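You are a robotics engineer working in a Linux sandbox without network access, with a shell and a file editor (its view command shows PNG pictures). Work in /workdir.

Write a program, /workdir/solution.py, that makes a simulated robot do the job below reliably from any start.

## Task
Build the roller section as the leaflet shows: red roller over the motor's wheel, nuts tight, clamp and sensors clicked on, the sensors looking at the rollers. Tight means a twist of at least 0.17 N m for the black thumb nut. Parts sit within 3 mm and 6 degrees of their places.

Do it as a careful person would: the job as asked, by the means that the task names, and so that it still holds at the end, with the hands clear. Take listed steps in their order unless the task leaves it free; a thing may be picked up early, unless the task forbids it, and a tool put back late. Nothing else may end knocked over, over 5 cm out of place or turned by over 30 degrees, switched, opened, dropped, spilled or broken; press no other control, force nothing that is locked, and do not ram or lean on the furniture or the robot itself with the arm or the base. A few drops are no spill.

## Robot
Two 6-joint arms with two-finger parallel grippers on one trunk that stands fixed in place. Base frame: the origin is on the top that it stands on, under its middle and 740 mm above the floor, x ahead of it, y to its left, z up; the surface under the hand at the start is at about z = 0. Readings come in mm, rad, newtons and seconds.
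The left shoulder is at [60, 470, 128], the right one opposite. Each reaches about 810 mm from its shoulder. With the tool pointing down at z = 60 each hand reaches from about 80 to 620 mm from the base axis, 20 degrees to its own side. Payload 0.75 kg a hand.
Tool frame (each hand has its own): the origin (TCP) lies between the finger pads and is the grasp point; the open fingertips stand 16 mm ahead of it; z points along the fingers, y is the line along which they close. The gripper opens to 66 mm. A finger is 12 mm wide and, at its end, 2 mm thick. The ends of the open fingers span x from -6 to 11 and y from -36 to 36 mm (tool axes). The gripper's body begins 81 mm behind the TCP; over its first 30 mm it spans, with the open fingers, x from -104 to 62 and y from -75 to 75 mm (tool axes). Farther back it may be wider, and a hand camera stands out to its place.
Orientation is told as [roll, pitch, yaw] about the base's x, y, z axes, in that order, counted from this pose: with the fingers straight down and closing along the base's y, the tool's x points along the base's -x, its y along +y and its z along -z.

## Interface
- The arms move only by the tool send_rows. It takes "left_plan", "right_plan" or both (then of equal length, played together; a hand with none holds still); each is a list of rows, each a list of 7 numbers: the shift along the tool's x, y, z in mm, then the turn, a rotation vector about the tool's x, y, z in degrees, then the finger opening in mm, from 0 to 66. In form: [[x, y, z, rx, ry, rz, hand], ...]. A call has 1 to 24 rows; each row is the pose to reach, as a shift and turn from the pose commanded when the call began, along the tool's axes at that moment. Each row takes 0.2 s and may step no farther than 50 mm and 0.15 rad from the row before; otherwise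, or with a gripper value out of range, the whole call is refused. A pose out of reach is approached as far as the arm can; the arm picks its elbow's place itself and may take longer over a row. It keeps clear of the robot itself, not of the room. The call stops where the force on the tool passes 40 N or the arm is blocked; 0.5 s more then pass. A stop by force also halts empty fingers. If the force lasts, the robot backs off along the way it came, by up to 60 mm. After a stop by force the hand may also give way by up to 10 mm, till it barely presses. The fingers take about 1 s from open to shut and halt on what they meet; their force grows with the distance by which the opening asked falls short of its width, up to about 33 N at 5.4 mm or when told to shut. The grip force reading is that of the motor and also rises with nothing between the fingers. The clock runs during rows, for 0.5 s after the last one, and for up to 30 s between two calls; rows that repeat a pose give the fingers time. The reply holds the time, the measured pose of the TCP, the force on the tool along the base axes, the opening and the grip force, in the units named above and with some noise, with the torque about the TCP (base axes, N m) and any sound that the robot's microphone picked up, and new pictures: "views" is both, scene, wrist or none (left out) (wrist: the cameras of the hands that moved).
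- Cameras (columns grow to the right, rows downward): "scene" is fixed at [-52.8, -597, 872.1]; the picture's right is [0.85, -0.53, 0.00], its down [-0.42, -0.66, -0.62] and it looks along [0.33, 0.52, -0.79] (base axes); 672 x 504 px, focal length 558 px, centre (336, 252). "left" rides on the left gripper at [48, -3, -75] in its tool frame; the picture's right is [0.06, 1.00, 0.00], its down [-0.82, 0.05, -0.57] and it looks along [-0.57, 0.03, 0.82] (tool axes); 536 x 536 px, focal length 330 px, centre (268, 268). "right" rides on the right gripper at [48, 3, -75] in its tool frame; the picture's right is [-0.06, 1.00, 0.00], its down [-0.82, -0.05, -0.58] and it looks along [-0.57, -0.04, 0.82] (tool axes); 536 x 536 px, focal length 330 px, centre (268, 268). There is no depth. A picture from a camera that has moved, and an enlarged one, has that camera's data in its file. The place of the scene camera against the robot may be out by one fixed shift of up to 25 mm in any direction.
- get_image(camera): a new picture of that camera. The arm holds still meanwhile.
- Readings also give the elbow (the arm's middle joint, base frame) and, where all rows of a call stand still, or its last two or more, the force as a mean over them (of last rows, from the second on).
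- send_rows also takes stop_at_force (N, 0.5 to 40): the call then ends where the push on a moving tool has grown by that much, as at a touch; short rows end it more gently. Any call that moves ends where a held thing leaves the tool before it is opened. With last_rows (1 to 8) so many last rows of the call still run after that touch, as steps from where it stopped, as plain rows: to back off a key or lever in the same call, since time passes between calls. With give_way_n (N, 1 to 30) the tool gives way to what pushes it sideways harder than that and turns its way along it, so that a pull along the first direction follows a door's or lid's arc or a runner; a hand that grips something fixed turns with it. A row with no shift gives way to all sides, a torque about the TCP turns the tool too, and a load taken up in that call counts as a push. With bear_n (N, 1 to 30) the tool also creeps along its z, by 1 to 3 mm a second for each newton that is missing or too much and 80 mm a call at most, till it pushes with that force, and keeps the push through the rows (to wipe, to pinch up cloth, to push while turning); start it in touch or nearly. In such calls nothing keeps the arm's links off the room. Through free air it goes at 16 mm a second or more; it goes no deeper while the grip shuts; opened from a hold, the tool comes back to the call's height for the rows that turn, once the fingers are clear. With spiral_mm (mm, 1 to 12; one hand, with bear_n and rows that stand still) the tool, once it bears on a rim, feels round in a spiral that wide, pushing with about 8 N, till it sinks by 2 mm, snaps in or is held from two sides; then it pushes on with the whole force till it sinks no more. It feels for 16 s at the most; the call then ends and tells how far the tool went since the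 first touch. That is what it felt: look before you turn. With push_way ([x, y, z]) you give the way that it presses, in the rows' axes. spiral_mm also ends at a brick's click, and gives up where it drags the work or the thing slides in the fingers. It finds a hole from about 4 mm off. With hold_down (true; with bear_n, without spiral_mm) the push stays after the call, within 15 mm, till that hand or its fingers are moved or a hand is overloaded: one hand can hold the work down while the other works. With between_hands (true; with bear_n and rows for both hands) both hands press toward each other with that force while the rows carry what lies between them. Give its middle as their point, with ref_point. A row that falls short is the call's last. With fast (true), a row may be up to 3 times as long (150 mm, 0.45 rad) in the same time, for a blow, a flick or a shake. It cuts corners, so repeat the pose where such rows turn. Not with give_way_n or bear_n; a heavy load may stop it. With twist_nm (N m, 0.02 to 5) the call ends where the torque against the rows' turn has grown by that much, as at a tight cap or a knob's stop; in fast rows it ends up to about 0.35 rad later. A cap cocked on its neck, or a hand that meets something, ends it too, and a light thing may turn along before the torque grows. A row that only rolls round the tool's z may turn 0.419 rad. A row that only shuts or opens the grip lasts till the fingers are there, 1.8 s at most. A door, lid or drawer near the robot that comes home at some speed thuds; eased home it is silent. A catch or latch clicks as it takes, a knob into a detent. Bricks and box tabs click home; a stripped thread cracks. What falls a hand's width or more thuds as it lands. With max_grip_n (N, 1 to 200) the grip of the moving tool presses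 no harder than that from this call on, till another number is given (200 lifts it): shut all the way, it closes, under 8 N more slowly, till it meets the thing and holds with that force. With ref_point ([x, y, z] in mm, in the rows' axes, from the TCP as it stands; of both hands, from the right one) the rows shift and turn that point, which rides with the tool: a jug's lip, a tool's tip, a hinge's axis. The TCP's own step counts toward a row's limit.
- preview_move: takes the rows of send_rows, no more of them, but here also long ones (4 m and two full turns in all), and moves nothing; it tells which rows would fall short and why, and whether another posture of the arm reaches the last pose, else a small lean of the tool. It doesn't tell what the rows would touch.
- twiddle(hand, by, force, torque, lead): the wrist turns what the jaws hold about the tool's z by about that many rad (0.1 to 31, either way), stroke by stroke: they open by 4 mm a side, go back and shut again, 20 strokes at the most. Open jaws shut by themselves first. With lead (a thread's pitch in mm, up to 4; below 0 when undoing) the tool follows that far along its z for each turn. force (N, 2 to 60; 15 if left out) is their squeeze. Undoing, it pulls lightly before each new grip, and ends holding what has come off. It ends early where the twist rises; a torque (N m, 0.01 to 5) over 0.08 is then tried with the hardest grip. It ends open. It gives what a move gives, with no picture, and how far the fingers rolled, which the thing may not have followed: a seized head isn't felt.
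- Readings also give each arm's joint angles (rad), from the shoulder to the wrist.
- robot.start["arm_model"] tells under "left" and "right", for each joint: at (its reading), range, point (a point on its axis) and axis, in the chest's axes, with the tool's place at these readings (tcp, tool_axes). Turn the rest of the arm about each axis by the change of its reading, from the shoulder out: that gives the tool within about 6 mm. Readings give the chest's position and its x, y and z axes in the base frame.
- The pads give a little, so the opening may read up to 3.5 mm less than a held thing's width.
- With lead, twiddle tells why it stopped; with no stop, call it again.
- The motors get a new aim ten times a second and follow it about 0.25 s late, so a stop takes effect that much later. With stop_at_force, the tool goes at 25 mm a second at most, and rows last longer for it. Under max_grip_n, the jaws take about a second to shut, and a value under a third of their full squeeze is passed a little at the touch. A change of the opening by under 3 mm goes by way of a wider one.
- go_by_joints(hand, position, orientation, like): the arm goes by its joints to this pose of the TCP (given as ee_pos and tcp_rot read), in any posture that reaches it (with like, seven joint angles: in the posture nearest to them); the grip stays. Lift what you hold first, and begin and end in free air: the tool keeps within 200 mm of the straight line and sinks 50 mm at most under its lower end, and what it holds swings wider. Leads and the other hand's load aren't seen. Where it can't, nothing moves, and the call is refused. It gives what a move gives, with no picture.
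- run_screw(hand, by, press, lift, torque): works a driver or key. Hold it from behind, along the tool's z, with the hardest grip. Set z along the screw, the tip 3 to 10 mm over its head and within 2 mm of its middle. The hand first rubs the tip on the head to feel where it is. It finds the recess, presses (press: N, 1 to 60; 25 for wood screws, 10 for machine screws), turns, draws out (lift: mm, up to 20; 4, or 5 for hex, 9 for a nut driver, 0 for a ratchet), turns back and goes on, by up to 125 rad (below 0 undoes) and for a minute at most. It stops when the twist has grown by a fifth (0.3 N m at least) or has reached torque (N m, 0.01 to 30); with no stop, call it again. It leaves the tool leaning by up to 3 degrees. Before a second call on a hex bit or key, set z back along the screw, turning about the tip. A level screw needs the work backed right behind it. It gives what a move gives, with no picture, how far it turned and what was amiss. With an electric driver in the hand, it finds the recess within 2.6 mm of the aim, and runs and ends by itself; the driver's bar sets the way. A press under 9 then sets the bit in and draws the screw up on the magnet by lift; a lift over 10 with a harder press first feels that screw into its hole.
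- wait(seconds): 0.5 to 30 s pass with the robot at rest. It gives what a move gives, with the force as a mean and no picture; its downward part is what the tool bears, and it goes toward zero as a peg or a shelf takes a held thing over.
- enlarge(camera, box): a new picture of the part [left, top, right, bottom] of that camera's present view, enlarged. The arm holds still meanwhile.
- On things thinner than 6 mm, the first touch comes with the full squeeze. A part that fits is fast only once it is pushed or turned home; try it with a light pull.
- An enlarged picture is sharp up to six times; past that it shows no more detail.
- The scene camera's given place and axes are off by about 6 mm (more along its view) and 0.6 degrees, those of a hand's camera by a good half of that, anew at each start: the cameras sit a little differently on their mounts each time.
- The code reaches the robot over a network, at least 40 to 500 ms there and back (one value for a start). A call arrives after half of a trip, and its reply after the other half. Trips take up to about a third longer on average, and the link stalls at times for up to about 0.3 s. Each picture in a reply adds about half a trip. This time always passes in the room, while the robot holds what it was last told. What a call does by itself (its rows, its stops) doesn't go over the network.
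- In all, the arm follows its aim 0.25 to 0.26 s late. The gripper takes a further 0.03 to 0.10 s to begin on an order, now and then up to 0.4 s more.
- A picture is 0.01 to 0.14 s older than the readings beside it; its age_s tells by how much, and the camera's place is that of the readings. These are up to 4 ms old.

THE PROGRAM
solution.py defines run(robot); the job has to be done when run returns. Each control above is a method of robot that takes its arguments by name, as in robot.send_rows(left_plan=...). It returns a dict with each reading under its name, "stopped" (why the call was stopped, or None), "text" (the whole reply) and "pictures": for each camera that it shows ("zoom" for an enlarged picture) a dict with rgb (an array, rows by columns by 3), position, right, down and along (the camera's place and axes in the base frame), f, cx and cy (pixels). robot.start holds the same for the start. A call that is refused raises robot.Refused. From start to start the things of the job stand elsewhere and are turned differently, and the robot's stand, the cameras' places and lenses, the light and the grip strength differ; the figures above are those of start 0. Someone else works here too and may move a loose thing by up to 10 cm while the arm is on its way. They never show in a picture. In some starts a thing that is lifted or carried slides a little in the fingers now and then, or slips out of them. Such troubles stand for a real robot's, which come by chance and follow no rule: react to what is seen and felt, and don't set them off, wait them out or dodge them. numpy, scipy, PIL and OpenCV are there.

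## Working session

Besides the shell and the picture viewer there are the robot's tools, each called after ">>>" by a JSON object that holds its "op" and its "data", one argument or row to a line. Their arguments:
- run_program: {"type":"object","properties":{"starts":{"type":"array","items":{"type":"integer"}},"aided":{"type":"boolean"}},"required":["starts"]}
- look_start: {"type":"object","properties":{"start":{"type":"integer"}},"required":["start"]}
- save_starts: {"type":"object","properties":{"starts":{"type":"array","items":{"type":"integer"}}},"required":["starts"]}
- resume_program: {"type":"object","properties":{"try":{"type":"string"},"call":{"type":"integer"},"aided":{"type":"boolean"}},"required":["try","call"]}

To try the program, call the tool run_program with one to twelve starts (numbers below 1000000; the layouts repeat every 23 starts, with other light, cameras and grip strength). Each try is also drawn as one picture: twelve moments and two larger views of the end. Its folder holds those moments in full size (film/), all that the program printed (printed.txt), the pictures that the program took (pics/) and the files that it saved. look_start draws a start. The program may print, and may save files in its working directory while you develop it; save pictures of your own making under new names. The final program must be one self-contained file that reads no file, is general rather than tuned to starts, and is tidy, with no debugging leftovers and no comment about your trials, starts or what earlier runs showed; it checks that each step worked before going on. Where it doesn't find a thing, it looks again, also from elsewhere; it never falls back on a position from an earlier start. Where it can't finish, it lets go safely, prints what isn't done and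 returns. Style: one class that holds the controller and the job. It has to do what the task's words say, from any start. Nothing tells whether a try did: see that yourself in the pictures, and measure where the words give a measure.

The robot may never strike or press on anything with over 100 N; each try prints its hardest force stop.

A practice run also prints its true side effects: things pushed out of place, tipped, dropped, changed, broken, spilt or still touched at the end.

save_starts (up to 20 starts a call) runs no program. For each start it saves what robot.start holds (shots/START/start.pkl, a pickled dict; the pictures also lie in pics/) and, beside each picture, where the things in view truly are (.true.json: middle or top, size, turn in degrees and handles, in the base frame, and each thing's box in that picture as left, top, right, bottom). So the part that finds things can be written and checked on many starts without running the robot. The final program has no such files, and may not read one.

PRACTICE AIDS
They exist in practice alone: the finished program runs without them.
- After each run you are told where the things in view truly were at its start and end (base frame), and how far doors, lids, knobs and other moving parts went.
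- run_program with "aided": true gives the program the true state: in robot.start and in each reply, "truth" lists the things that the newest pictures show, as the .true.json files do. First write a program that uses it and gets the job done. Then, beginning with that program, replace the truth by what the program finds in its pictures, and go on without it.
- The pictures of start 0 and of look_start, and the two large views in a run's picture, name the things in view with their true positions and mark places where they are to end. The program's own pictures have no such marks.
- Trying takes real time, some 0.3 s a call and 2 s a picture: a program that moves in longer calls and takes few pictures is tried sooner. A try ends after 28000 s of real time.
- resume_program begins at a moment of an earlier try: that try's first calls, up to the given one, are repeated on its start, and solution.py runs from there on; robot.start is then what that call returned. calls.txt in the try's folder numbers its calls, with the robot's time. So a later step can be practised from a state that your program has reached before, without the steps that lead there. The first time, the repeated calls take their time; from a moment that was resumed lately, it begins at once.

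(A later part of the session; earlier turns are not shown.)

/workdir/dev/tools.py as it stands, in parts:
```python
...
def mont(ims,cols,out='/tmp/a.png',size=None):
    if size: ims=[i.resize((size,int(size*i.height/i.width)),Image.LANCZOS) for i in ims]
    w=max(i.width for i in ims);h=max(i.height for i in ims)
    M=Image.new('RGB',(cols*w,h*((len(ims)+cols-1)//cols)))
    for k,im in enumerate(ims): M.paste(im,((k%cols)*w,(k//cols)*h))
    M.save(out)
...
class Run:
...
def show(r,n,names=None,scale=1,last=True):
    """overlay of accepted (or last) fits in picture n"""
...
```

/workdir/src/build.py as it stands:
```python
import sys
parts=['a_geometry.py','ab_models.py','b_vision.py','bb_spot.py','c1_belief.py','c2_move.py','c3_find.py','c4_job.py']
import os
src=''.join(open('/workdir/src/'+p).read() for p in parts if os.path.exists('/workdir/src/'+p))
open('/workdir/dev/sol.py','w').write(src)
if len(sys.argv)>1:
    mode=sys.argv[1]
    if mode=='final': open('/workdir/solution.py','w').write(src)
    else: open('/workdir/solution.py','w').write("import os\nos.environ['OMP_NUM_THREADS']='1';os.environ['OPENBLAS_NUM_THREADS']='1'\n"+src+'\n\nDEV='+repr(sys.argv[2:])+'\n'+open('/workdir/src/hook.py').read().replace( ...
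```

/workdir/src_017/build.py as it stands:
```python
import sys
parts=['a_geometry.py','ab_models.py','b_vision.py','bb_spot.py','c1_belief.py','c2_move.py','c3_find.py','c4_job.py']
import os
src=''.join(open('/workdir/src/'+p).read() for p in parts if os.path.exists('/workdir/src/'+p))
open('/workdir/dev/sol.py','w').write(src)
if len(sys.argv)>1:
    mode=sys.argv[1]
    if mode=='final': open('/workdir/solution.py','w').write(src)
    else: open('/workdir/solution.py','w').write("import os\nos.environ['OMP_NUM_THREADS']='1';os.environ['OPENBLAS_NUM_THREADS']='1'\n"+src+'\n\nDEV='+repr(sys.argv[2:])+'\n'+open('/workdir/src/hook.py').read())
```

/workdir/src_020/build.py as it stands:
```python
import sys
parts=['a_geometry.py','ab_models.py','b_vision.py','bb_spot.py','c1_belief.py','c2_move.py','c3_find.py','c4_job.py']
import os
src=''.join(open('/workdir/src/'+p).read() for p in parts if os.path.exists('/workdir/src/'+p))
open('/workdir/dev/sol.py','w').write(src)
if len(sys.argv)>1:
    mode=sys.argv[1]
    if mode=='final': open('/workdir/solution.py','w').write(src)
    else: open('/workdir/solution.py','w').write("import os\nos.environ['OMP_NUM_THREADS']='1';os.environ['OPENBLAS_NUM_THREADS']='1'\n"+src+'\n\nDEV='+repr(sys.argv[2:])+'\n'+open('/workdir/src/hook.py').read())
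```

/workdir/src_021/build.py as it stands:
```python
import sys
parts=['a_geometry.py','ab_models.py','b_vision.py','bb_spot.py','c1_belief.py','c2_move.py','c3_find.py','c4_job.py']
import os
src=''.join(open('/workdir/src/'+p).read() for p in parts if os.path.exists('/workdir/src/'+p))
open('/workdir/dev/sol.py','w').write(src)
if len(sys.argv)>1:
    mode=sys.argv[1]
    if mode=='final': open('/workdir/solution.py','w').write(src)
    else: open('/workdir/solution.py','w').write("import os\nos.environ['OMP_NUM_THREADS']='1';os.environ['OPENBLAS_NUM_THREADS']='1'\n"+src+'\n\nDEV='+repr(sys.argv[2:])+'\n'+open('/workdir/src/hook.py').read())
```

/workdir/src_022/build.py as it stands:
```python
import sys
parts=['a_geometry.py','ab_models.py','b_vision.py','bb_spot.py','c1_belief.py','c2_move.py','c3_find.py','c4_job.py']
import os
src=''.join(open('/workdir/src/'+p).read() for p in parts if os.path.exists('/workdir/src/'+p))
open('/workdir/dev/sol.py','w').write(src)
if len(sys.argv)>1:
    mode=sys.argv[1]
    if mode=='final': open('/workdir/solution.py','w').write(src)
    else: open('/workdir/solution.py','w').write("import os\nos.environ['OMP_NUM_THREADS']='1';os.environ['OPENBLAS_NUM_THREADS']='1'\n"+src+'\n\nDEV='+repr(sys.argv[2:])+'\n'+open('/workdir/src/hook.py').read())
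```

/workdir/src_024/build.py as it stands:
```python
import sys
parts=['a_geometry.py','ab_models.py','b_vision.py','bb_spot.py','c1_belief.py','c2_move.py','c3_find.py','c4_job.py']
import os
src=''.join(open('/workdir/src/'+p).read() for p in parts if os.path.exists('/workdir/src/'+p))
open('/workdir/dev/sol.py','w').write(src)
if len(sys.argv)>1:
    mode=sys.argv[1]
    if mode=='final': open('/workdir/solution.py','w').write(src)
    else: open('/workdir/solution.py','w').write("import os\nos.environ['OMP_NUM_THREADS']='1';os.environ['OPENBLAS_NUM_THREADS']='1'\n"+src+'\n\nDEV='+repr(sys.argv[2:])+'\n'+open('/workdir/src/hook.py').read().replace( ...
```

```bash
cd /workdir; cut -c1-170 runs/025_start94/dev.txt | head -50; ls runs/025_start94/pics; cd dev; python - <<'E'
from tools import *
r=Run('025_start94'); ns=sorted(r.files)[:9]
mont([show(r,n) for n in ns],3,size=420)
E
```

```text
#0 t=0 cpu=1 start_afresh left 10
#2 t=528 cpu=1 start_afresh right 10
==== step 3 pink frame call 4
#4 t=531 cpu=1 fetch pink frame 
#4 t=531 cpu=1 search   320
   pic [8] l plate sup 0.93 n 81 move [0.52 0.10 0.15 | 0.00 -0.04 0.04] sd [0.17 0.12 0.75 | 0.13 0.13 0.04] 
   pic [8] l pink frame sup 0.80 n 182 move [0.55 0.01 0.68 | -0.19 -0.04 -1.46] sd [0.19 0.21 0.48 | 0.20 0.18 0.09] 
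   pic [8] l pink frame sup 0.29 n 190 move [0.02 0.44 -1.95 | -2.34 -1.21 0.63] sd [1.84 1.33 0.64 | 0.56 0.59 1.35] 
   found pink frame [486.6 212.7   0.7] up [ 0. -0.  1.]
#8 t=540 cpu=1 search   210
#8 t=540 cpu=1 search   170
   pic [10] l plate sup 0.00 n 0 move [0.00 0.00 0.00 | 0.00 0.00 0.00] sd [0.86 0.81 0.90 | 0.16 0.16 0.15] 
   pic [12] l plate sup 0.91 n 41 move [0.49 0.23 0.19 | 0.04 0.01 0.04] sd [0.24 0.42 0.81 | 0.15 0.14 0.10] 
   pic [12] l pink frame sup 0.40 n 252 move [-0.27 -5.53 -3.03 | 0.64 -0.30 -1.34] sd [0.55 0.14 0.61 | 0.18 0.34 0.08] 
#12 t=552 cpu=4 pick left pink frame cost 0.68 [486.31 209.70 56.68 | 0.18 -0.12 -91.55] w 8 at [486.58 212.73   0.68] aside 0  grasps
   pic [14] l pink frame sup 0.86 n 168 move [1.84 -0.09 -1.46 | 0.37 0.57 0.15] sd [0.75 0.07 1.05 | 0.09 0.48 0.05] 
   pic [16] l pink frame sup 0.85 n 184 move [-0.12 0.06 -0.18 | -0.29 -0.11 -0.06] sd [0.46 0.06 0.58 | 0.07 0.29 0.04] 
   pic [18] l pink frame sup 0.88 n 204 move [-0.30 -0.03 0.52 | -0.06 -0.12 -0.01] sd [0.33 0.06 0.36 | 0.07 0.18 0.03] 
   #19 servo 1 calls from [0.73 1.14 -0.55 | -0.07 -0.08 0.19] to [0.12 -0.18 -0.33 | -0.44 0.08 -0.07]
   picked True
   #20 fingers 0 -> 7.8 25.5
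   pic [21] l pink frame sup 0.90 n 151 move [-0.54 -0.08 0.11 | 0.00 -0.08 0.04] sd [0.29 0.08 0.29 | 0.09 0.16 0.04] 
#21 t=569 cpu=4 insert left  
   pic [24] l plate sup 0.84 n 83 move [0.28 0.13 0.06 | 0.04 -0.01 -0.05] sd [0.06 0.12 0.35 | 0.13 0.08 0.09] 
   pic [24] l pink frame sup 0.89 n 137 move [-0.22 0.15 -0.04 | 0.13 0.03 0.07] sd [0.31 0.08 0.30 | 0.10 0.17 0.04] 
   pic [24] l pink frame sup 0.87 n 138 move [-1.95 0.12 1.15 | 0.17 0.31 0.10] sd [0.50 0.09 0.46 | 0.10 0.21 0.04] wide
   held in plate [-0.75 -40.24 41.24 | 0.03 0.09 0.02] F [1.5, -1.1, -1.6] w 7.8
   pic [26] l plate sup 0.94 n 62 move [-0.05 0.04 0.05 | -0.02 0.03 -0.03] sd [0.06 0.11 0.30 | 0.13 0.07 0.07] 
   pic [26] l pink frame sup 0.89 n 141 move [0.04 -0.07 -0.05 | -0.06 -0.06 0.00] sd [0.25 0.06 0.25 | 0.07 0.13 0.03] 
   pic [26] l pink frame sup 0.89 n 139 move [-1.58 -0.17 1.07 | -0.11 0.17 0.03] sd [0.43 0.08 0.42 | 0.09 0.20 0.04] wide
   held in plate [0.70 -39.30 22.10 | -0.08 -0.16 -0.19] F [1.9, -4.8, 0.1] w 7.8
   #28 servo 2 calls from [4.23 0.51 -5.11 | 0.16 -0.08 0.19] to [-0.14 0.08 -2.86 | 0.32 -0.00 0.02]
   pic [29] l plate sup 0.91 n 66 move [-0.02 -0.02 -0.02 | 0.00 0.02 0.01] sd [0.06 0.09 0.26 | 0.12 0.06 0.06] 
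   pic [29] l pink frame sup 0.94 n 138 move [-0.00 0.01 -0.00 | 0.00 0.00 0.01] sd [0.22 0.05 0.22 | 0.06 0.11 0.02] 
   pic [29] l pink frame sup 0.93 n 137 move [-1.73 -0.00 1.21 | 0.05 0.32 0.04] sd [0.44 0.08 0.43 | 0.10 0.21 0.04] wide
   held in plate [0.55 -34.69 19.85 | 0.02 -0.41 -0.02] F [2.6, -5.2, -1.1] w 7.8
   #29 servo 0 calls from [-0.29 0.15 -2.87 | 0.41 0.02 0.02] to [-0.29 0.15 -2.87 | 0.41 0.02 0.02]
#29 t=585 cpu=4 dip left 7.346959533596383
#30 t=587 cpu=4 dip left 2.3118651176800302
   pic [32] l plate sup 0.88 n 77 move [0.15 0.01 0.02 | -0.01 0.00 -0.03] sd [0.05 0.11 0.30 | 0.14 0.07 0.08] 
   pic [32] l pink frame sup 0.89 n 140 move [-0.10 0.00 -0.03 | 0.01 -0.09 0.02] sd [0.28 0.06 0.25 | 0.07 0.14 0.04] 
   pic [32] l pink frame sup 0.85 n 134 move [-1.55 -0.01 1.05 | 0.07 0.22 0.06] sd [0.48 0.09 0.46 | 0.10 0.22 0.04] wide
   held in plate [-0.50 -35.65 12.71 | -0.37 0.37 0.06] F [1.6, -4.0, -0.7] w 7.8
#32 t=590 cpu=5 push_home left   
#33 t=593 cpu=5 press left 6
   pic [36] l plate sup 0.93 n 74 move [-0.21 0.11 0.02 | -0.02 0.02 0.00] sd [0.05 0.10 0.31 | 0.15 0.07 0.08] 
   pic [36] l pink frame sup 0.91 n 140 move [-0.01 0.10 0.04 | 0.11 -0.13 -0.02] sd [0.29 0.06 0.26 | 0.07 0.14 0.04] 
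   pic [36] l pink frame sup 0.89 n 142 move [-1.15 0.18 0.96 | 0.28 0.18 0.02] sd [0.58 0.08 0.51 | 0.09 0.22 0.04] wide
   held in plate [-0.60 -34.51 -0.67 | 0.13 0.23 0.01] F [2.4, -5.2, 3.9] w 7.8
#36 t=598 cpu=5 release left
271_left.json
271_left.png
274_left.json
274_left.png
276_left.json
276_left.png
278_left.json
278_left.png
280_left.json
280_left.png
282_left.json
282_left.png
285_left.json
285_left.png
289_left.json
289_left.png
291_left.json
291_left.png
294_left.json
294_left.png
297_left.json
297_left.png
301_left.json
301_left.png
306_left.json
306_left.png
```

View /tmp/a.png

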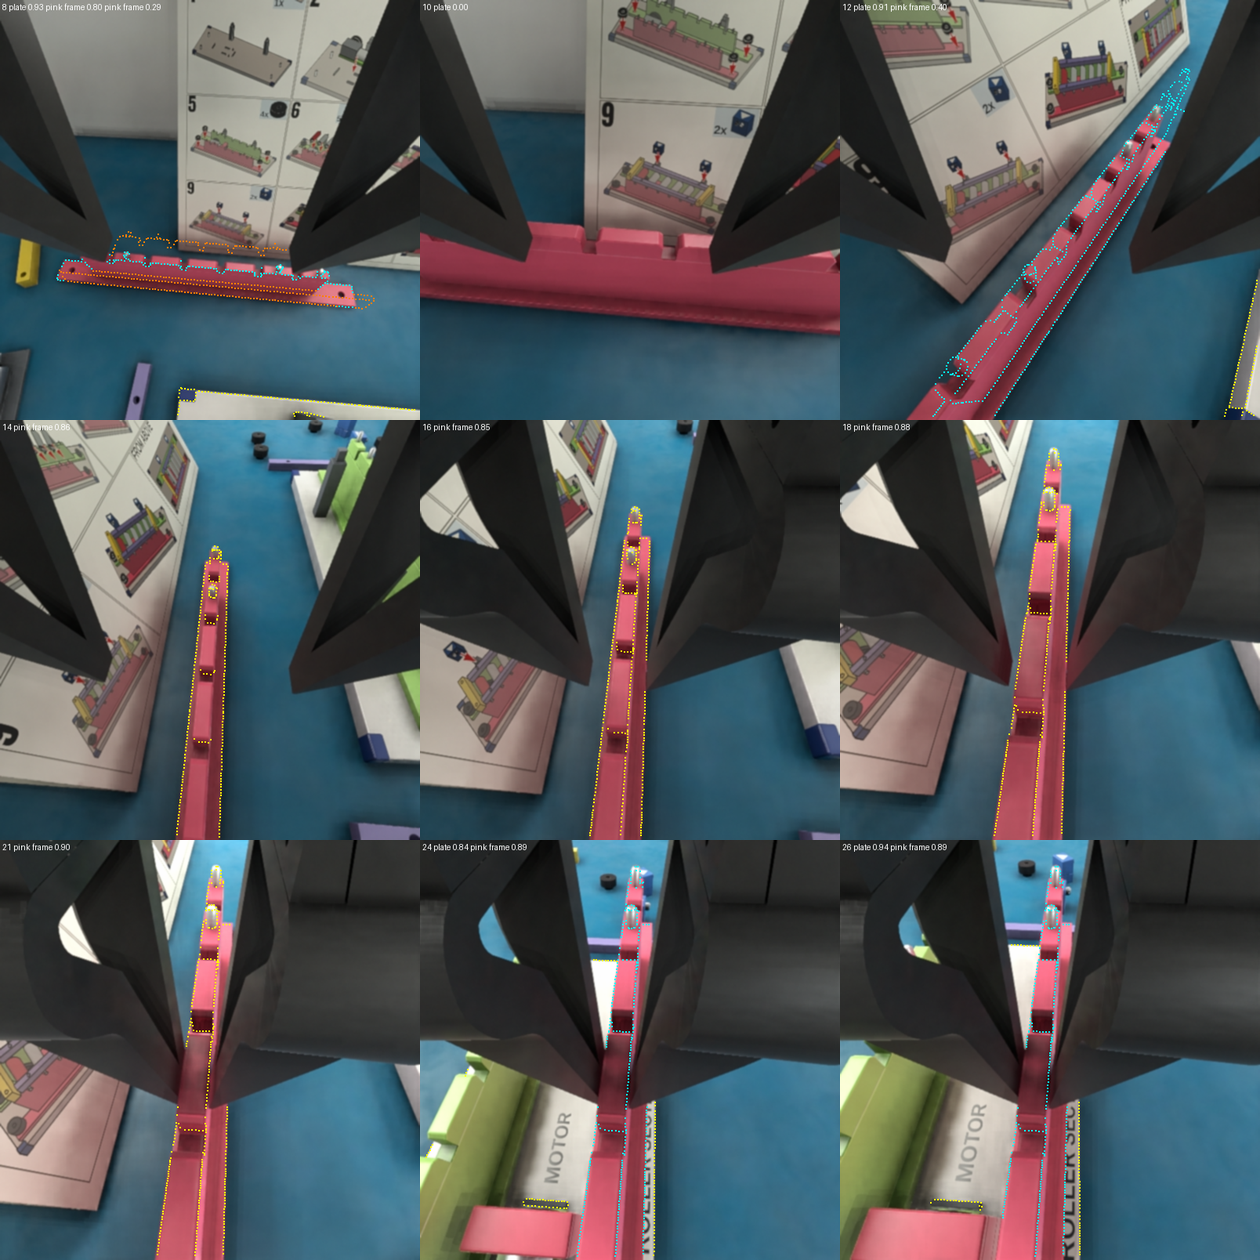

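```bash
cd /workdir; sed -n 247,300p runs/024_start94/dev.txt | cut -c1-150; sed -n 219,226p runs/024_start94/calls.txt | cut -c1-150
```

```text
==== step 3 pink frame call 210
#210 t=508 cpu=53 fetch pink frame 
#210 t=508 cpu=53 pick left pink frame cost 0.71 [485.95 209.75 56.00 | -0.00 -0.00 -91.76] w 8 at [486.05 212.75   0.  ] aside 0 
   pic [214] l pink frame sup 0.96 n 168 move [0.13 -0.99 0.18 | 0.36 -0.09 0.06] sd [0.40 0.06 0.49 | 0.09 0.17 0.05] 
   pic [216] l pink frame sup 0.94 n 183 move [-0.04 0.37 0.11 | -0.16 0.04 0.03] sd [0.31 0.05 0.35 | 0.07 0.15 0.04] 
   pic [218] l pink frame sup 0.93 n 199 move [-0.36 0.03 0.38 | -0.02 0.14 -0.01] sd [0.25 0.06 0.26 | 0.07 0.12 0.03] 
   #218 servo 0 calls from [-0.39 0.30 -0.69 | 0.21 0.11 -0.21] to [-0.39 0.30 -0.69 | 0.21 0.11 -0.21]
   #219 fingers 0 -> 8.0 25.0
   pic [220] l pink frame sup 0.90 n 152 move [-0.18 -0.32 0.21 | 0.03 0.15 0.10] sd [0.24 0.08 0.23 | 0.09 0.13 0.04] 
   picked True
#220 t=531 cpu=55 insert left  
   #221 send_rows: stopped in row 8 (left hand): the held thing left the tool; the commanded pose is now the measured one stopped in row 8 (left hand)
  !! insert: the left arm didn't get there: stopped in row 8 (left hand): the held thing left the tool; the commanded pose is now the measured one
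  !!! mount RuntimeError the left arm didn't get there: stopped in row 8 (left hand): the held thing left the tool; the commanded pose is now the meas
#221 t=534 cpu=55 recover
#221 t=534 cpu=55 release left
   #222 fingers 18.0 -> 18.1 0.1
#223 t=539 cpu=55 start_afresh left 25
==== again 3 pink frame call 225
#225 t=542 cpu=55 fetch pink frame 
#225 t=542 cpu=55 search   320
   pic [228] l plate sup 0.94 n 85 move [0.19 0.46 -0.41 | 0.06 -0.01 0.06] sd [0.15 0.12 0.70 | 0.12 0.15 0.05] 
   pic [228] l pink frame sup 0.12 n 188 move [-7.24 -15.79 -1.93 | -7.64 -1.97 6.34] sd [0.50 0.41 1.39 | 0.38 0.60 0.13] 
   pic [228] l pink frame sup 0.11 n 239 move [-10.94 -15.75 -0.83 | -5.01 0.31 11.00] sd [0.48 0.23 1.42 | 0.58 0.39 0.13] 
#228 t=550 cpu=57 search   210
   pic [230] l plate sup 0.83 n 70 move [0.51 0.15 0.23 | -0.00 -0.01 -0.02] sd [0.18 0.22 0.53 | 0.14 0.14 0.08] 
   pic [230] l pink frame sup 0.34 n 163 move [14.28 1.35 -0.07 | 0.42 2.70 -2.37] sd [1.68 0.59 1.39 | 0.48 0.26 0.12] 
   pic [230] l pink frame sup 0.33 n 184 move [7.00 3.53 -0.92 | 0.88 1.07 0.78] sd [0.93 0.43 0.83 | 0.40 0.24 0.12] 
#230 t=556 cpu=59 search   320
   pic [233] r plate sup 0.87 n 63 move [-1.13 0.16 0.85 | 0.07 0.15 -0.00] sd [0.23 0.18 0.74 | 0.14 0.14 0.08] 
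   pic [233] r pink frame sup 0.15 n 165 move [18.75 -7.69 0.37 | -1.32 1.55 18.84] sd [2.02 0.43 2.50 | 0.58 1.15 0.21] 
#233 t=568 cpu=60 search   320
   pic [235] r plate sup 0.00 n 0 move [0.00 0.00 0.00 | 0.00 0.00 0.00] sd [1.12 1.51 1.47 | 0.16 0.16 0.18] 
#235 t=574 cpu=61 search   320
   pic [237] r plate sup 0.95 n 46 move [-0.57 -0.06 0.85 | -0.01 0.10 -0.04] sd [0.46 0.40 0.87 | 0.13 0.12 0.11] 
   pic [237] r pink frame sup 0.36 n 136 move [7.66 27.75 -0.21 | 14.87 0.91 -1.07] sd [4.42 0.38 2.79 | 0.43 1.37 0.09] 
#237 t=579 cpu=62 search   320
   pic [239] r plate sup 0.96 n 59 move [0.23 -0.30 -0.26 | -0.01 -0.05 0.10] sd [0.42 0.38 0.89 | 0.15 0.13 0.12] 
#239 t=584 cpu=63 search   320
   pic [241] r plate sup 0.97 n 306 move [0.33 -1.26 -1.52 | -0.14 -0.19 0.02] sd [0.33 0.11 0.41 | 0.12 0.08 0.05] 
#241 t=591 cpu=64 search   320
   pic [243] r plate sup 0.00 n 0 move [0.00 0.00 0.00 | 0.00 0.00 0.00] sd [0.94 1.54 1.42 | 0.17 0.16 0.16] 
#243 t=598 cpu=66 search   320
   pic [245] r plate sup 0.42 n 3 move [-0.31 0.82 -0.06 | 0.05 0.01 -0.06] sd [0.52 0.71 0.79 | 0.13 0.13 0.15] 
   pic [245] r pink frame sup 0.43 n 72 move [-10.34 -34.31 1.78 | 0.41 0.73 -14.63] sd [4.09 0.99 2.12 | 0.57 0.64 0.27] 
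   pic [245] r pink frame sup 0.44 n 113 move [3.64 5.57 -3.34 | 4.34 -2.07 1.95] sd [1.93 0.94 1.59 | 0.57 0.39 0.20] 
#245 t=603 cpu=68 search   320
   pic [247] r plate sup 0.00 n 0 move [0.00 0.00 0.00 | 0.00 0.00 0.00] sd [1.24 1.42 1.39 | 0.17 0.16 0.17] 
#247 t=612 cpu=70 search   320
   pic [250] r plate sup 0.87 n 281 move [-0.14 -1.30 -1.58 | -0.12 -0.19 0.11] sd [0.27 0.20 0.41 | 0.11 0.08 0.06] 
#250 t=620 cpu=71 search   320
   pic [252] r plate sup 0.94 n 202 move [-0.16 -0.32 -0.37 | -0.07 0.02 0.06] sd [0.22 0.23 0.51 | 0.11 0.11 0.07] 
   pic [252] r pink frame sup 0.17 n 106 move [10.85 -13.99 -0.30 | -0.93 0.24 21.70] sd [7.23 0.53 3.34 | 0.44 1.76 0.23] 
   pic [252] r pink frame sup 0.06 n 57 move [27.96 1.68 1.57 | -0.07 1.91 0.02] sd [5.52 1.55 3.56 | 0.82 0.75 0.43] 
219 529.5 s send_rows
220 530.6 s send_rows
221 533.7 s send_rows
222 536.3 s send_rows
223 538.8 s send_rows
224 541.3 s send_rows
225 542.4 s go_by_joints
226 547.5 s send_rows
```

```bash
cd /workdir/src; python build.py dev falls pink_frame:0:35 / nut:55:0 nut:0:45 / sensor:50:0 sensor:0:50 / clamp:50:0 clamp:0:50 / rail:0:55 stop:0:60 / motor:0:55 nut:70:0 / green_frame:0:-35 / sensor:-55:0 sensor:0:-55
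```

```text
(no output)
```

>>> {"op": "run_program", "data": {
  "starts": [0,1,2,3,4,5,6,7]
}}

```text
start 0: the program ran to its end; ended at 412 s after 159 calls; force stops 1, the hardest at 42 N; side effects: none; picture: runs/026_start0/film.png
truly, at the start (base frame, mm): gear motor middle [176.0, -264.0, 20.0], turned -73.0 degrees; pink side frame middle [488.0, 209.0, 35.0], turned -88.0 degrees; green side frame middle [471.0, -161.0, 35.0], turned -92.0 degrees; red drive roller middle [329.0, 386.0, 15.0], turned -105.0 degrees; steel roller middle [246.0, 461.0, 15.0], turned -105.0 degrees; steel roller middle [233.0, 413.0, 15.0], turned -105.0 degrees; steel roller middle [219.0, 365.0, 15.0], turned -105.0 degrees; steel roller middle [342.0, 434.0, 15.0], turned -105.0 degrees; steel roller middle [316.0, 338.0, 15.0], turned -105.0 degrees; guide rail middle [276.0, 269.0, 6.0], turned -8.0 degrees; end stop middle [497.0, 509.0, 9.0], turned -93.0 degrees; guide rail middle [320.0, -181.0, 6.0], turned -7.0 degrees; end stop middle [503.0, -376.0, 9.0], turned -95.0 degrees; motor clamp middle [208.0, -378.0, 18.0], turned -110.0 degrees; black thumb nut middle [417.0, -237.0, 8.0], turned 81.0 degrees; black thumb nut middle [401.0, -285.0, 8.0], turned 60.0 degrees
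truly, at the end (base frame, mm): gear motor middle [176.0, -264.0, 20.0], turned -73.0 degrees; pink side frame middle [60.0, 4.0, 10.0], turned -90.0 degrees; green side frame middle [471.0, -161.0, 35.0], turned -92.0 degrees; red drive roller middle [329.0, 386.0, 15.0], turned -105.0 degrees; steel roller middle [246.0, 461.0, 15.0], turned -105.0 degrees; steel roller middle [233.0, 413.0, 15.0], turned -105.0 degrees; steel roller middle [219.0, 365.0, 15.0], turned -105.0 degrees; steel roller middle [342.0, 434.0, 15.0], turned -105.0 degrees; steel roller middle [316.0, 338.0, 15.0], turned -105.0 degrees; guide rail middle [276.0, 269.0, 6.0], turned -8.0 degrees; end stop middle [497.0, 509.0, 9.0], turned -93.0 degrees; guide rail middle [320.0, -181.0, 6.0], turned -7.0 degrees; end stop middle [503.0, -376.0, 9.0], turned -95.0 degrees; motor clamp middle [208.0, -378.0, 18.0], turned -110.0 degrees; black thumb nut middle [417.0, -237.0, 8.0], turned 81.0 degrees; black thumb nut middle [401.0, -285.0, 8.0], turned 60.0 degrees
y", line 1897, in g
    try: return f(s, *a, **k)
                ~^^^^^^^^^^^^
  File "solution.py", line 1672, in release
    self.set_fingers(arm, min(WIDE, arm.grasp.width + PLAY - 2))
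                                    ^^^^^^^^^^^^^^^
AttributeError: 'NoneType' object has no attribute 'width'

start 1: the program ran to its end; ended at 330 s after 140 calls; force stops 0; side effects: none; picture: runs/026_start1/film.png
truly, at the start (base frame, mm): gear motor middle [148.0, -254.0, 20.0], turned -118.0 degrees; pink side frame middle [476.0, 222.0, 35.0], turned -91.0 degrees; green side frame middle [470.0, -182.0, 35.0], turned -89.0 degrees; red drive roller middle [325.0, 456.0, 15.0], turned -76.0 degrees; steel roller middle [216.0, 481.0, 15.0], turned -76.0 degrees; steel roller middle [228.0, 432.0, 15.0], turned -76.0 degrees; steel roller middle [240.0, 384.0, 15.0], turned -76.0 degrees; steel roller middle [314.0, 504.0, 15.0], turned -76.0 degrees; steel roller middle [337.0, 407.0, 15.0], turned -76.0 degrees; guide rail middle [247.0, 266.0, 6.0], turned -9.0 degrees; end stop middle [616.0, 410.0, 9.0], turned -98.0 degrees; guide rail middle [334.0, -221.0, 6.0], turned 4.0 degrees; end stop middle [614.0, -299.0, 9.0], turned -81.0 degrees; motor clamp middle [331.0, -437.0, 18.0], turned -124.0 degrees; black thumb nut middle [408.0, -278.0, 8.0], turned 118.0 degrees; black thumb nut middle [343.0, -372.0, 8.0], turned 67.0 degrees
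truly, at the end (base frame, mm): gear motor middle [148.0, -254.0, 20.0], turned -118.0 degrees; pink side frame middle [476.0, 222.0, 35.0], turned -91.0 degrees; green side frame middle [470.0, -182.0, 35.0], turned -89.0 degrees; red drive roller middle [325.0, 456.0, 15.0], turned -76.0 degrees; steel roller middle [216.0, 481.0, 15.0], turned -76.0 degrees; steel roller middle [228.0, 432.0, 15.0], turned -76.0 degrees; steel roller middle [240.0, 384.0, 15.0], turned -76.0 degrees; steel roller middle [314.0, 504.0, 15.0], turned -76.0 degrees; steel roller middle [337.0, 407.0, 15.0], turned -76.0 degrees; guide rail middle [247.0, 266.0, 6.0], turned -9.0 degrees; end stop middle [616.0, 410.0, 9.0], turned -98.0 degrees; guide rail middle [334.0, -221.0, 6.0], turned 4.0 degrees; end stop middle [614.0, -299.0, 9.0], turned -81.0 degrees; motor clamp middle [331.0, -437.0, 18.0], turned -124.0 degrees; black thumb nut middle [411.0, -278.0, 8.0], turned 118.0 degrees; black thumb nut middle [343.0, -372.0, 8.0], turned 67.0 degrees
nut:55:0 ok; nut:0:45 ok;

start 2: the program ran to its end; ended at 9994 s after 1186 calls; force stops 0; side effects: none; picture: runs/026_start2/film.png
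truly, at the start (base frame, mm): gear motor middle [128.0, -186.0, 20.0], turned -103.0 degrees; pink side frame middle [489.0, 214.0, 35.0], turned -91.0 degrees; green side frame middle [481.0, -171.0, 35.0], turned -94.0 degrees; red drive roller middle [350.0, 447.0, 15.0], turned -77.0 degrees; steel roller middle [242.0, 473.0, 15.0], turned -77.0 degrees; steel roller middle [253.0, 424.0, 15.0], turned -77.0 degrees; steel roller middle [264.0, 375.0, 15.0], turned -77.0 degrees; steel roller middle [339.0, 496.0, 15.0], turned -77.0 degrees; steel roller middle [362.0, 398.0, 15.0], turned -77.0 degrees; guide rail middle [298.0, 267.0, 6.0], turned -2.0 degrees; guide rail middle [309.0, -184.0, 6.0], turned 0.0 degrees; end stop middle [420.0, -426.0, 9.0], turned -88.0 degrees; black thumb nut middle [424.0, -223.0, 8.0], turned 67.0 degrees; black thumb nut middle [315.0, -338.0, 8.0], turned 68.0 degrees; black thumb nut middle [216.0, -267.0, 8.0], turned 113.0 degrees; end sensor middle [265.0, -246.0, 14.0], turned -93.0 degrees
truly, at the end (base frame, mm): gear motor middle [128.0, -186.0, 20.0], turned -103.0 degrees; pink side frame middle [489.0, 214.0, 35.0], turned -91.0 degrees; green side frame middle [482.0, -171.0, 35.0], turned -94.0 degrees; red drive roller middle [350.0, 447.0, 15.0], turned -77.0 degrees; steel roller middle [242.0, 473.0, 15.0], turned -77.0 degrees; steel roller middle [253.0, 424.0, 15.0], turned -77.0 degrees; steel roller middle [264.0, 375.0, 15.0], turned -77.0 degrees; steel roller middle [339.0, 496.0, 15.0], turned -77.0 degrees; steel roller middle [362.0, 398.0, 15.0], turned -77.0 degrees; guide rail middle [298.0, 267.0, 6.0], turned -2.0 degrees; end stop middle [512.0, 433.0, 9.0], turned -69.0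 degrees; guide rail middle [309.0, -184.0, 6.0], turned 0.0 degrees; end stop middle [420.0, -426.0, 9.0], turned -88.0 degrees; motor clamp middle [308.0, -410.0, 18.0], turned -106.0 degrees; black thumb nut middle [424.0, -223.0, 8.0], turned 67.0 degrees; black thumb nut middle [424.0, -277.0, 8.0], turned 65.0 degrees
sensor:50:0 FAILED the sensor is out of reach; sensor:0:50 FAILED no sensor is found;

start 3: the program ran to its end; ended at 427 s after 178 calls; force stops 0; side effects: none; picture: runs/026_start3/film.png
truly, at the start (base frame, mm): gear motor middle [153.0, -186.0, 20.0], turned -72.0 degrees; pink side frame middle [472.0, 263.0, 35.0], turned -92.0 degrees; green side frame middle [474.0, -126.0, 35.0], turned -93.0 degrees; red drive roller middle [355.0, 437.0, 15.0], turned -62.0 degrees; steel roller middle [243.0, 435.0, 15.0], turned -62.0 degrees; steel roller middle [266.0, 391.0, 15.0], turned -62.0 degrees; steel roller middle [290.0, 346.0, 15.0], turned -62.0 degrees; steel roller middle [332.0, 481.0, 15.0], turned -62.0 degrees; steel roller middle [378.0, 393.0, 15.0], turned -62.0 degrees; guide rail middle [302.0, 283.0, 6.0], turned -1.0 degrees; end stop middle [589.0, 463.0, 9.0], turned -74.0 degrees; guide rail middle [321.0, -194.0, 6.0], turned -1.0 degrees; end stop middle [521.0, -343.0, 9.0], turned -118.0 degrees; black thumb nut middle [392.0, -243.0, 8.0], turned 106.0 degrees; black thumb nut middle [445.0, -342.0, 8.0], turned 80.0 degrees; black thumb nut middle [423.0, -421.0, 8.0], turned 110.0 degrees
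truly, at the end (base frame, mm): gear motor middle [153.0, -186.0, 20.0], turned -72.0 degrees; pink side frame middle [472.0, 263.0, 35.0], turned -92.0 degrees; green side frame middle [474.0, -126.0, 35.0], turned -93.0 degrees; red drive roller middle [355.0, 437.0, 15.0], turned -62.0 degrees; steel roller middle [243.0, 435.0, 15.0], turned -62.0 degrees; steel roller middle [266.0, 391.0, 15.0], turned -62.0 degrees; steel roller middle [290.0, 346.0, 15.0], turned -62.0 degrees; steel roller middle [332.0, 481.0, 15.0], turned -62.0 degrees; steel roller middle [378.0, 393.0, 15.0], turned -62.0 degrees; guide rail middle [302.0, 283.0, 6.0], turned -1.0 degrees; end stop middle [589.0, 463.0, 9.0], turned -74.0 degrees; guide rail middle [321.0, -194.0, 6.0], turned -1.0 degrees; end stop middle [521.0, -343.0, 9.0], turned -118.0 degrees; motor clamp middle [164.0, 1.0, 18.0], turned 91.0 degrees; black thumb nut middle [392.0, -243.0, 8.0], turned 106.0 degrees; black thumb nut middle [445.0, -342.0, 8.0], turned 80.0 degrees
clamp:50:0 ok; clamp:0:50 ok;

start 4: the program ran to its end; ended at 755 s after 276 calls; force stops 0; side effects: none; picture: runs/026_start4/film.png
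truly, at the start (base frame, mm): gear motor middle [152.0, -233.0, 20.0], turned -73.0 degrees; pink side frame middle [484.0, 265.0, 35.0], turned -93.0 degrees; green side frame middle [483.0, -147.0, 35.0], turned -93.0 degrees; red drive roller middle [348.0, 426.0, 15.0], turned -84.0 degrees; steel roller middle [243.0, 465.0, 15.0], turned -84.0 degrees; steel roller middle [248.0, 415.0, 15.0], turned -84.0 degrees; steel roller middle [254.0, 366.0, 15.0], turned -84.0 degrees; steel roller middle [342.0, 476.0, 15.0], turned -84.0 degrees; steel roller middle [353.0, 377.0, 15.0], turned -84.0 degrees; guide rail middle [301.0, 267.0, 6.0], turned 8.0 degrees; end stop middle [480.0, 520.0, 9.0], turned -70.0 degrees; guide rail middle [304.0, -226.0, 6.0], turned -3.0 degrees; end stop middle [593.0, -294.0, 9.0], turned -100.0 degrees; motor clamp middle [301.0, -420.0, 18.0], turned -62.0 degrees; black thumb nut middle [345.0, -175.0, 8.0], turned 92.0 degrees; black thumb nut middle [301.0, -354.0, 8.0], turned 86.0 degrees
truly, at the end (base frame, mm): gear motor middle [152.0, -233.0, 20.0], turned -73.0 degrees; pink side frame middle [484.0, 265.0, 35.0], turned -93.0 degrees; green side frame middle [483.0, -147.0, 35.0], turned -93.0 degrees; red drive roller middle [348.0, 426.0, 15.0], turned -84.0 degrees; steel roller middle [243.0, 465.0, 15.0], turned -84.0 degrees; steel roller middle [248.0, 415.0, 15.0], turned -84.0 degrees; steel roller middle [254.0, 366.0, 15.0], turned -84.0 degrees; steel roller middle [342.0, 476.0, 15.0], turned -84.0 degrees; guide rail middle [301.0, 267.0, 6.0], turned 8.0 degrees; guide rail middle [221.0, -4.0, 6.0], turned 98.0 degrees; end stop middle [593.0, -294.0, 9.0], turned -100.0 degrees; motor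 clamp middle [301.0, -420.0, 18.0], turned -62.0 degrees; black thumb nut middle [301.0, -354.0, 8.0], turned 86.0 degrees; black thumb nut middle [392.0, -375.0, 8.0], turned 63.0 degrees; black thumb nut middle [431.0, -291.0, 8.0], turned 95.0 degrees; end sensor middle [230.0, -321.0, 14.0], turned -103.0 degrees
y", line 1897, in g
    try: return f(s, *a, **k)
                ~^^^^^^^^^^^^
  File "solution.py", line 1672, in release
    self.set_fingers(arm, min(WIDE, arm.grasp.width + PLAY - 2))
                                    ^^^^^^^^^^^^^^^
AttributeError: 'NoneType' object has no attribute 'width'

start 5: the program ran to its end; ended at 637 s after 230 calls; force stops 0; side effects: none; picture: runs/026_start5/film.png
truly, at the start (base frame, mm): gear motor middle [137.0, -203.0, 20.0], turned -86.0 degrees; pink side frame middle [473.0, 214.0, 35.0], turned -87.0 degrees; green side frame middle [476.0, -171.0, 35.0], turned -92.0 degrees; red drive roller middle [337.0, 407.0, 15.0], turned -78.0 degrees; steel roller middle [229.0, 435.0, 15.0], turned -78.0 degrees; steel roller middle [240.0, 386.0, 15.0], turned -78.0 degrees; steel roller middle [250.0, 337.0, 15.0], turned -78.0 degrees; steel roller middle [327.0, 456.0, 15.0], turned -78.0 degrees; steel roller middle [348.0, 358.0, 15.0], turned -78.0 degrees; guide rail middle [330.0, 266.0, 6.0], turned 4.0 degrees; end stop middle [505.0, 490.0, 9.0], turned -56.0 degrees; guide rail middle [303.0, -205.0, 6.0], turned -12.0 degrees; end stop middle [466.0, -407.0, 9.0], turned -93.0 degrees; black thumb nut middle [328.0, -312.0, 8.0], turned 77.0 degrees; black thumb nut middle [389.0, -282.0, 8.0], turned 81.0 degrees; black thumb nut middle [389.0, -333.0, 8.0],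 turned 103.0 degrees
truly, at the end (base frame, mm): gear motor middle [114.0, -9.0, 17.0], turned -124.0 degrees; pink side frame middle [473.0, 214.0, 35.0], turned -87.0 degrees; green side frame middle [476.0, -171.0, 35.0], turned -92.0 degrees; red drive roller middle [337.0, 407.0, 15.0], turned -78.0 degrees; steel roller middle [229.0, 435.0, 15.0], turned -78.0 degrees; steel roller middle [240.0, 386.0, 15.0], turned -78.0 degrees; steel roller middle [250.0, 337.0, 15.0], turned -78.0 degrees; steel roller middle [327.0, 456.0, 15.0], turned -78.0 degrees; steel roller middle [348.0, 358.0, 15.0], turned -78.0 degrees; guide rail middle [330.0, 266.0, 6.0], turned 4.0 degrees; end stop middle [505.0, 490.0, 9.0], turned -56.0 degrees; guide rail middle [303.0, -205.0, 6.0], turned -12.0 degrees; end stop middle [466.0, -407.0, 9.0], turned -93.0 degrees; motor clamp middle [280.0, -412.0, 18.0], turned -119.0 degrees; black thumb nut middle [389.0, -333.0, 8.0], turned 103.0 degrees; black thumb nut middle [322.0, -265.0, 8.0], turned 90.0 degrees
y", line 1897, in g
    try: return f(s, *a, **k)
                ~^^^^^^^^^^^^
  File "solution.py", line 1672, in release
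    self.set_fingers(arm, min(WIDE, arm.grasp.width + PLAY - 2))
                                    ^^^^^^^^^^^^^^^
AttributeError: 'NoneType' object has no attribute 'width'

start 6: the program ran to its end; ended at 265 s after 104 calls; force stops 0; side effects: none; picture: runs/026_start6/film.png
truly, at the start (base frame, mm): gear motor middle [175.0, -300.0, 20.0], turned -103.0 degrees; pink side frame middle [474.0, 238.0, 35.0], turned -91.0 degrees; green side frame middle [467.0, -139.0, 35.0], turned -90.0 degrees; red drive roller middle [337.0, 399.0, 15.0], turned -114.0 degrees; steel roller middle [266.0, 485.0, 15.0], turned -114.0 degrees; steel roller middle [246.0, 440.0, 15.0], turned -114.0 degrees; steel roller middle [225.0, 394.0, 15.0], turned -114.0 degrees; steel roller middle [357.0, 445.0, 15.0], turned -114.0 degrees; steel roller middle [317.0, 353.0, 15.0], turned -114.0 degrees; guide rail middle [302.0, 263.0, 6.0], turned 1.0 degrees; end stop middle [577.0, 377.0, 9.0], turned -54.0 degrees; guide rail middle [308.0, -220.0, 6.0], turned 5.0 degrees; end stop middle [613.0, -352.0, 9.0], turned -124.0 degrees; motor clamp middle [267.0, -412.0, 18.0], turned -94.0 degrees; black thumb nut middle [422.0, -285.0, 8.0], turned 90.0 degrees; black thumb nut middle [522.0, -263.0, 8.0], turned 83.0 degrees
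truly, at the end (base frame, mm): gear motor middle [175.0, -300.0, 20.0], turned -103.0 degrees; pink side frame middle [474.0, 238.0, 35.0], turned -91.0 degrees; green side frame middle [169.0, 4.0, 35.0], turned -90.0 degrees; red drive roller middle [337.0, 399.0, 15.0], turned -114.0 degrees; steel roller middle [266.0, 485.0, 15.0], turned -114.0 degrees; steel roller middle [246.0, 440.0, 15.0], turned -114.0 degrees; steel roller middle [225.0, 394.0, 15.0], turned -114.0 degrees; steel roller middle [357.0, 445.0, 15.0], turned -114.0 degrees; steel roller middle [317.0, 353.0, 15.0], turned -114.0 degrees; guide rail middle [302.0, 263.0, 6.0], turned 1.0 degrees; end stop middle [577.0, 377.0, 9.0], turned -54.0 degrees; guide rail middle [308.0, -220.0, 6.0], turned 5.0 degrees; end stop middle [613.0, -352.0, 9.0], turned -124.0 degrees; motor clamp middle [267.0, -412.0, 18.0], turned -94.0 degrees; black thumb nut middle [422.0, -285.0, 8.0], turned 90.0 degrees; black thumb nut middle [522.0, -263.0, 8.0], turned 83.0 degrees
green_frame:0:-35 ok;

start 7: the program ran to its end; ended at 8411 s after 1531 calls; force stops 0; side effects: none; picture: runs/026_start7/film.png
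truly, at the start (base frame, mm): gear motor middle [210.0, -302.0, 20.0], turned -95.0 degrees; pink side frame middle [473.0, 236.0, 35.0], turned -92.0 degrees; green side frame middle [472.0, -143.0, 35.0], turned -88.0 degrees; red drive roller middle [369.0, 386.0, 15.0], turned -112.0 degrees; steel roller middle [295.0, 470.0, 15.0], turned -112.0 degrees; steel roller middle [276.0, 424.0, 15.0], turned -112.0 degrees; steel roller middle [257.0, 377.0, 15.0], turned -112.0 degrees; steel roller middle [388.0, 432.0, 15.0], turned -112.0 degrees; steel roller middle [350.0, 339.0, 15.0], turned -112.0 degrees; guide rail middle [297.0, 270.0, 6.0], turned -6.0 degrees; end stop middle [530.0, 495.0, 9.0], turned -127.0 degrees; guide rail middle [235.0, -206.0, 6.0], turned -2.0 degrees; end stop middle [460.0, -414.0, 9.0], turned -50.0 degrees; motor clamp middle [261.0, -424.0, 18.0], turned -84.0 degrees; black thumb nut middle [418.0, -246.0, 8.0], turned 103.0 degrees; black thumb nut middle [414.0, -327.0, 8.0], turned 79.0 degrees
truly, at the end (base frame, mm): gear motor middle [210.0, -302.0, 20.0], turned -95.0 degrees; pink side frame middle [473.0, 236.0, 35.0], turned -92.0 degrees; green side frame middle [475.0, -142.0, 35.0], turned -87.0 degrees; red drive roller middle [369.0, 386.0, 15.0], turned -112.0 degrees; steel roller middle [295.0, 470.0, 15.0], turned -112.0 degrees; steel roller middle [276.0, 424.0, 15.0], turned -112.0 degrees; steel roller middle [257.0, 377.0, 15.0], turned -112.0 degrees; steel roller middle [388.0, 432.0, 15.0], turned -112.0 degrees; steel roller middle [350.0, 339.0, 15.0], turned -112.0 degrees; guide rail middle [297.0, 270.0, 6.0], turned -6.0 degrees; end stop middle [530.0, 495.0, 9.0], turned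 -127.0 degrees; guide rail middle [235.0, -206.0, 6.0], turned -2.0 degrees; end stop middle [460.0, -414.0, 9.0], turned -50.0 degrees; motor clamp middle [261.0, -424.0, 18.0], turned -84.0 degrees; black thumb nut middle [389.0, -253.0, 8.0], turned 102.0 degrees; black thumb nut middle [414.0, -327.0, 8.0], turned 79.0 degrees
sensor:-55:0 FAILED no sensor is found; sensor:0:-55 FAILED the sensor is out of reach;
```

```bash
cd /workdir; ls; ls src; wc -l src/*.py; cp -r src src_026
```

```text
dev
pics
runs
shots
solution.py
src
src_017
src_020
src_021
src_022
src_024
start0
a_geometry.py
ab_models.py
b_vision.py
bb_spot.py
build.py
c1_belief.py
c2_move.py
c3_find.py
c4_job.py
experiments.py
experiments_old.py
hook.py
hook_old.py
   257 src/a_geometry.py
   199 src/ab_models.py
   211 src/b_vision.py
   112 src/bb_spot.py
     9 src/build.py
   194 src/c1_belief.py
   241 src/c2_move.py
   148 src/c3_find.py
   448 src/c4_job.py
    59 src/experiments.py
   127 src/experiments_old.py
   106 src/hook.py
   101 src/hook_old.py
  2212 total
```

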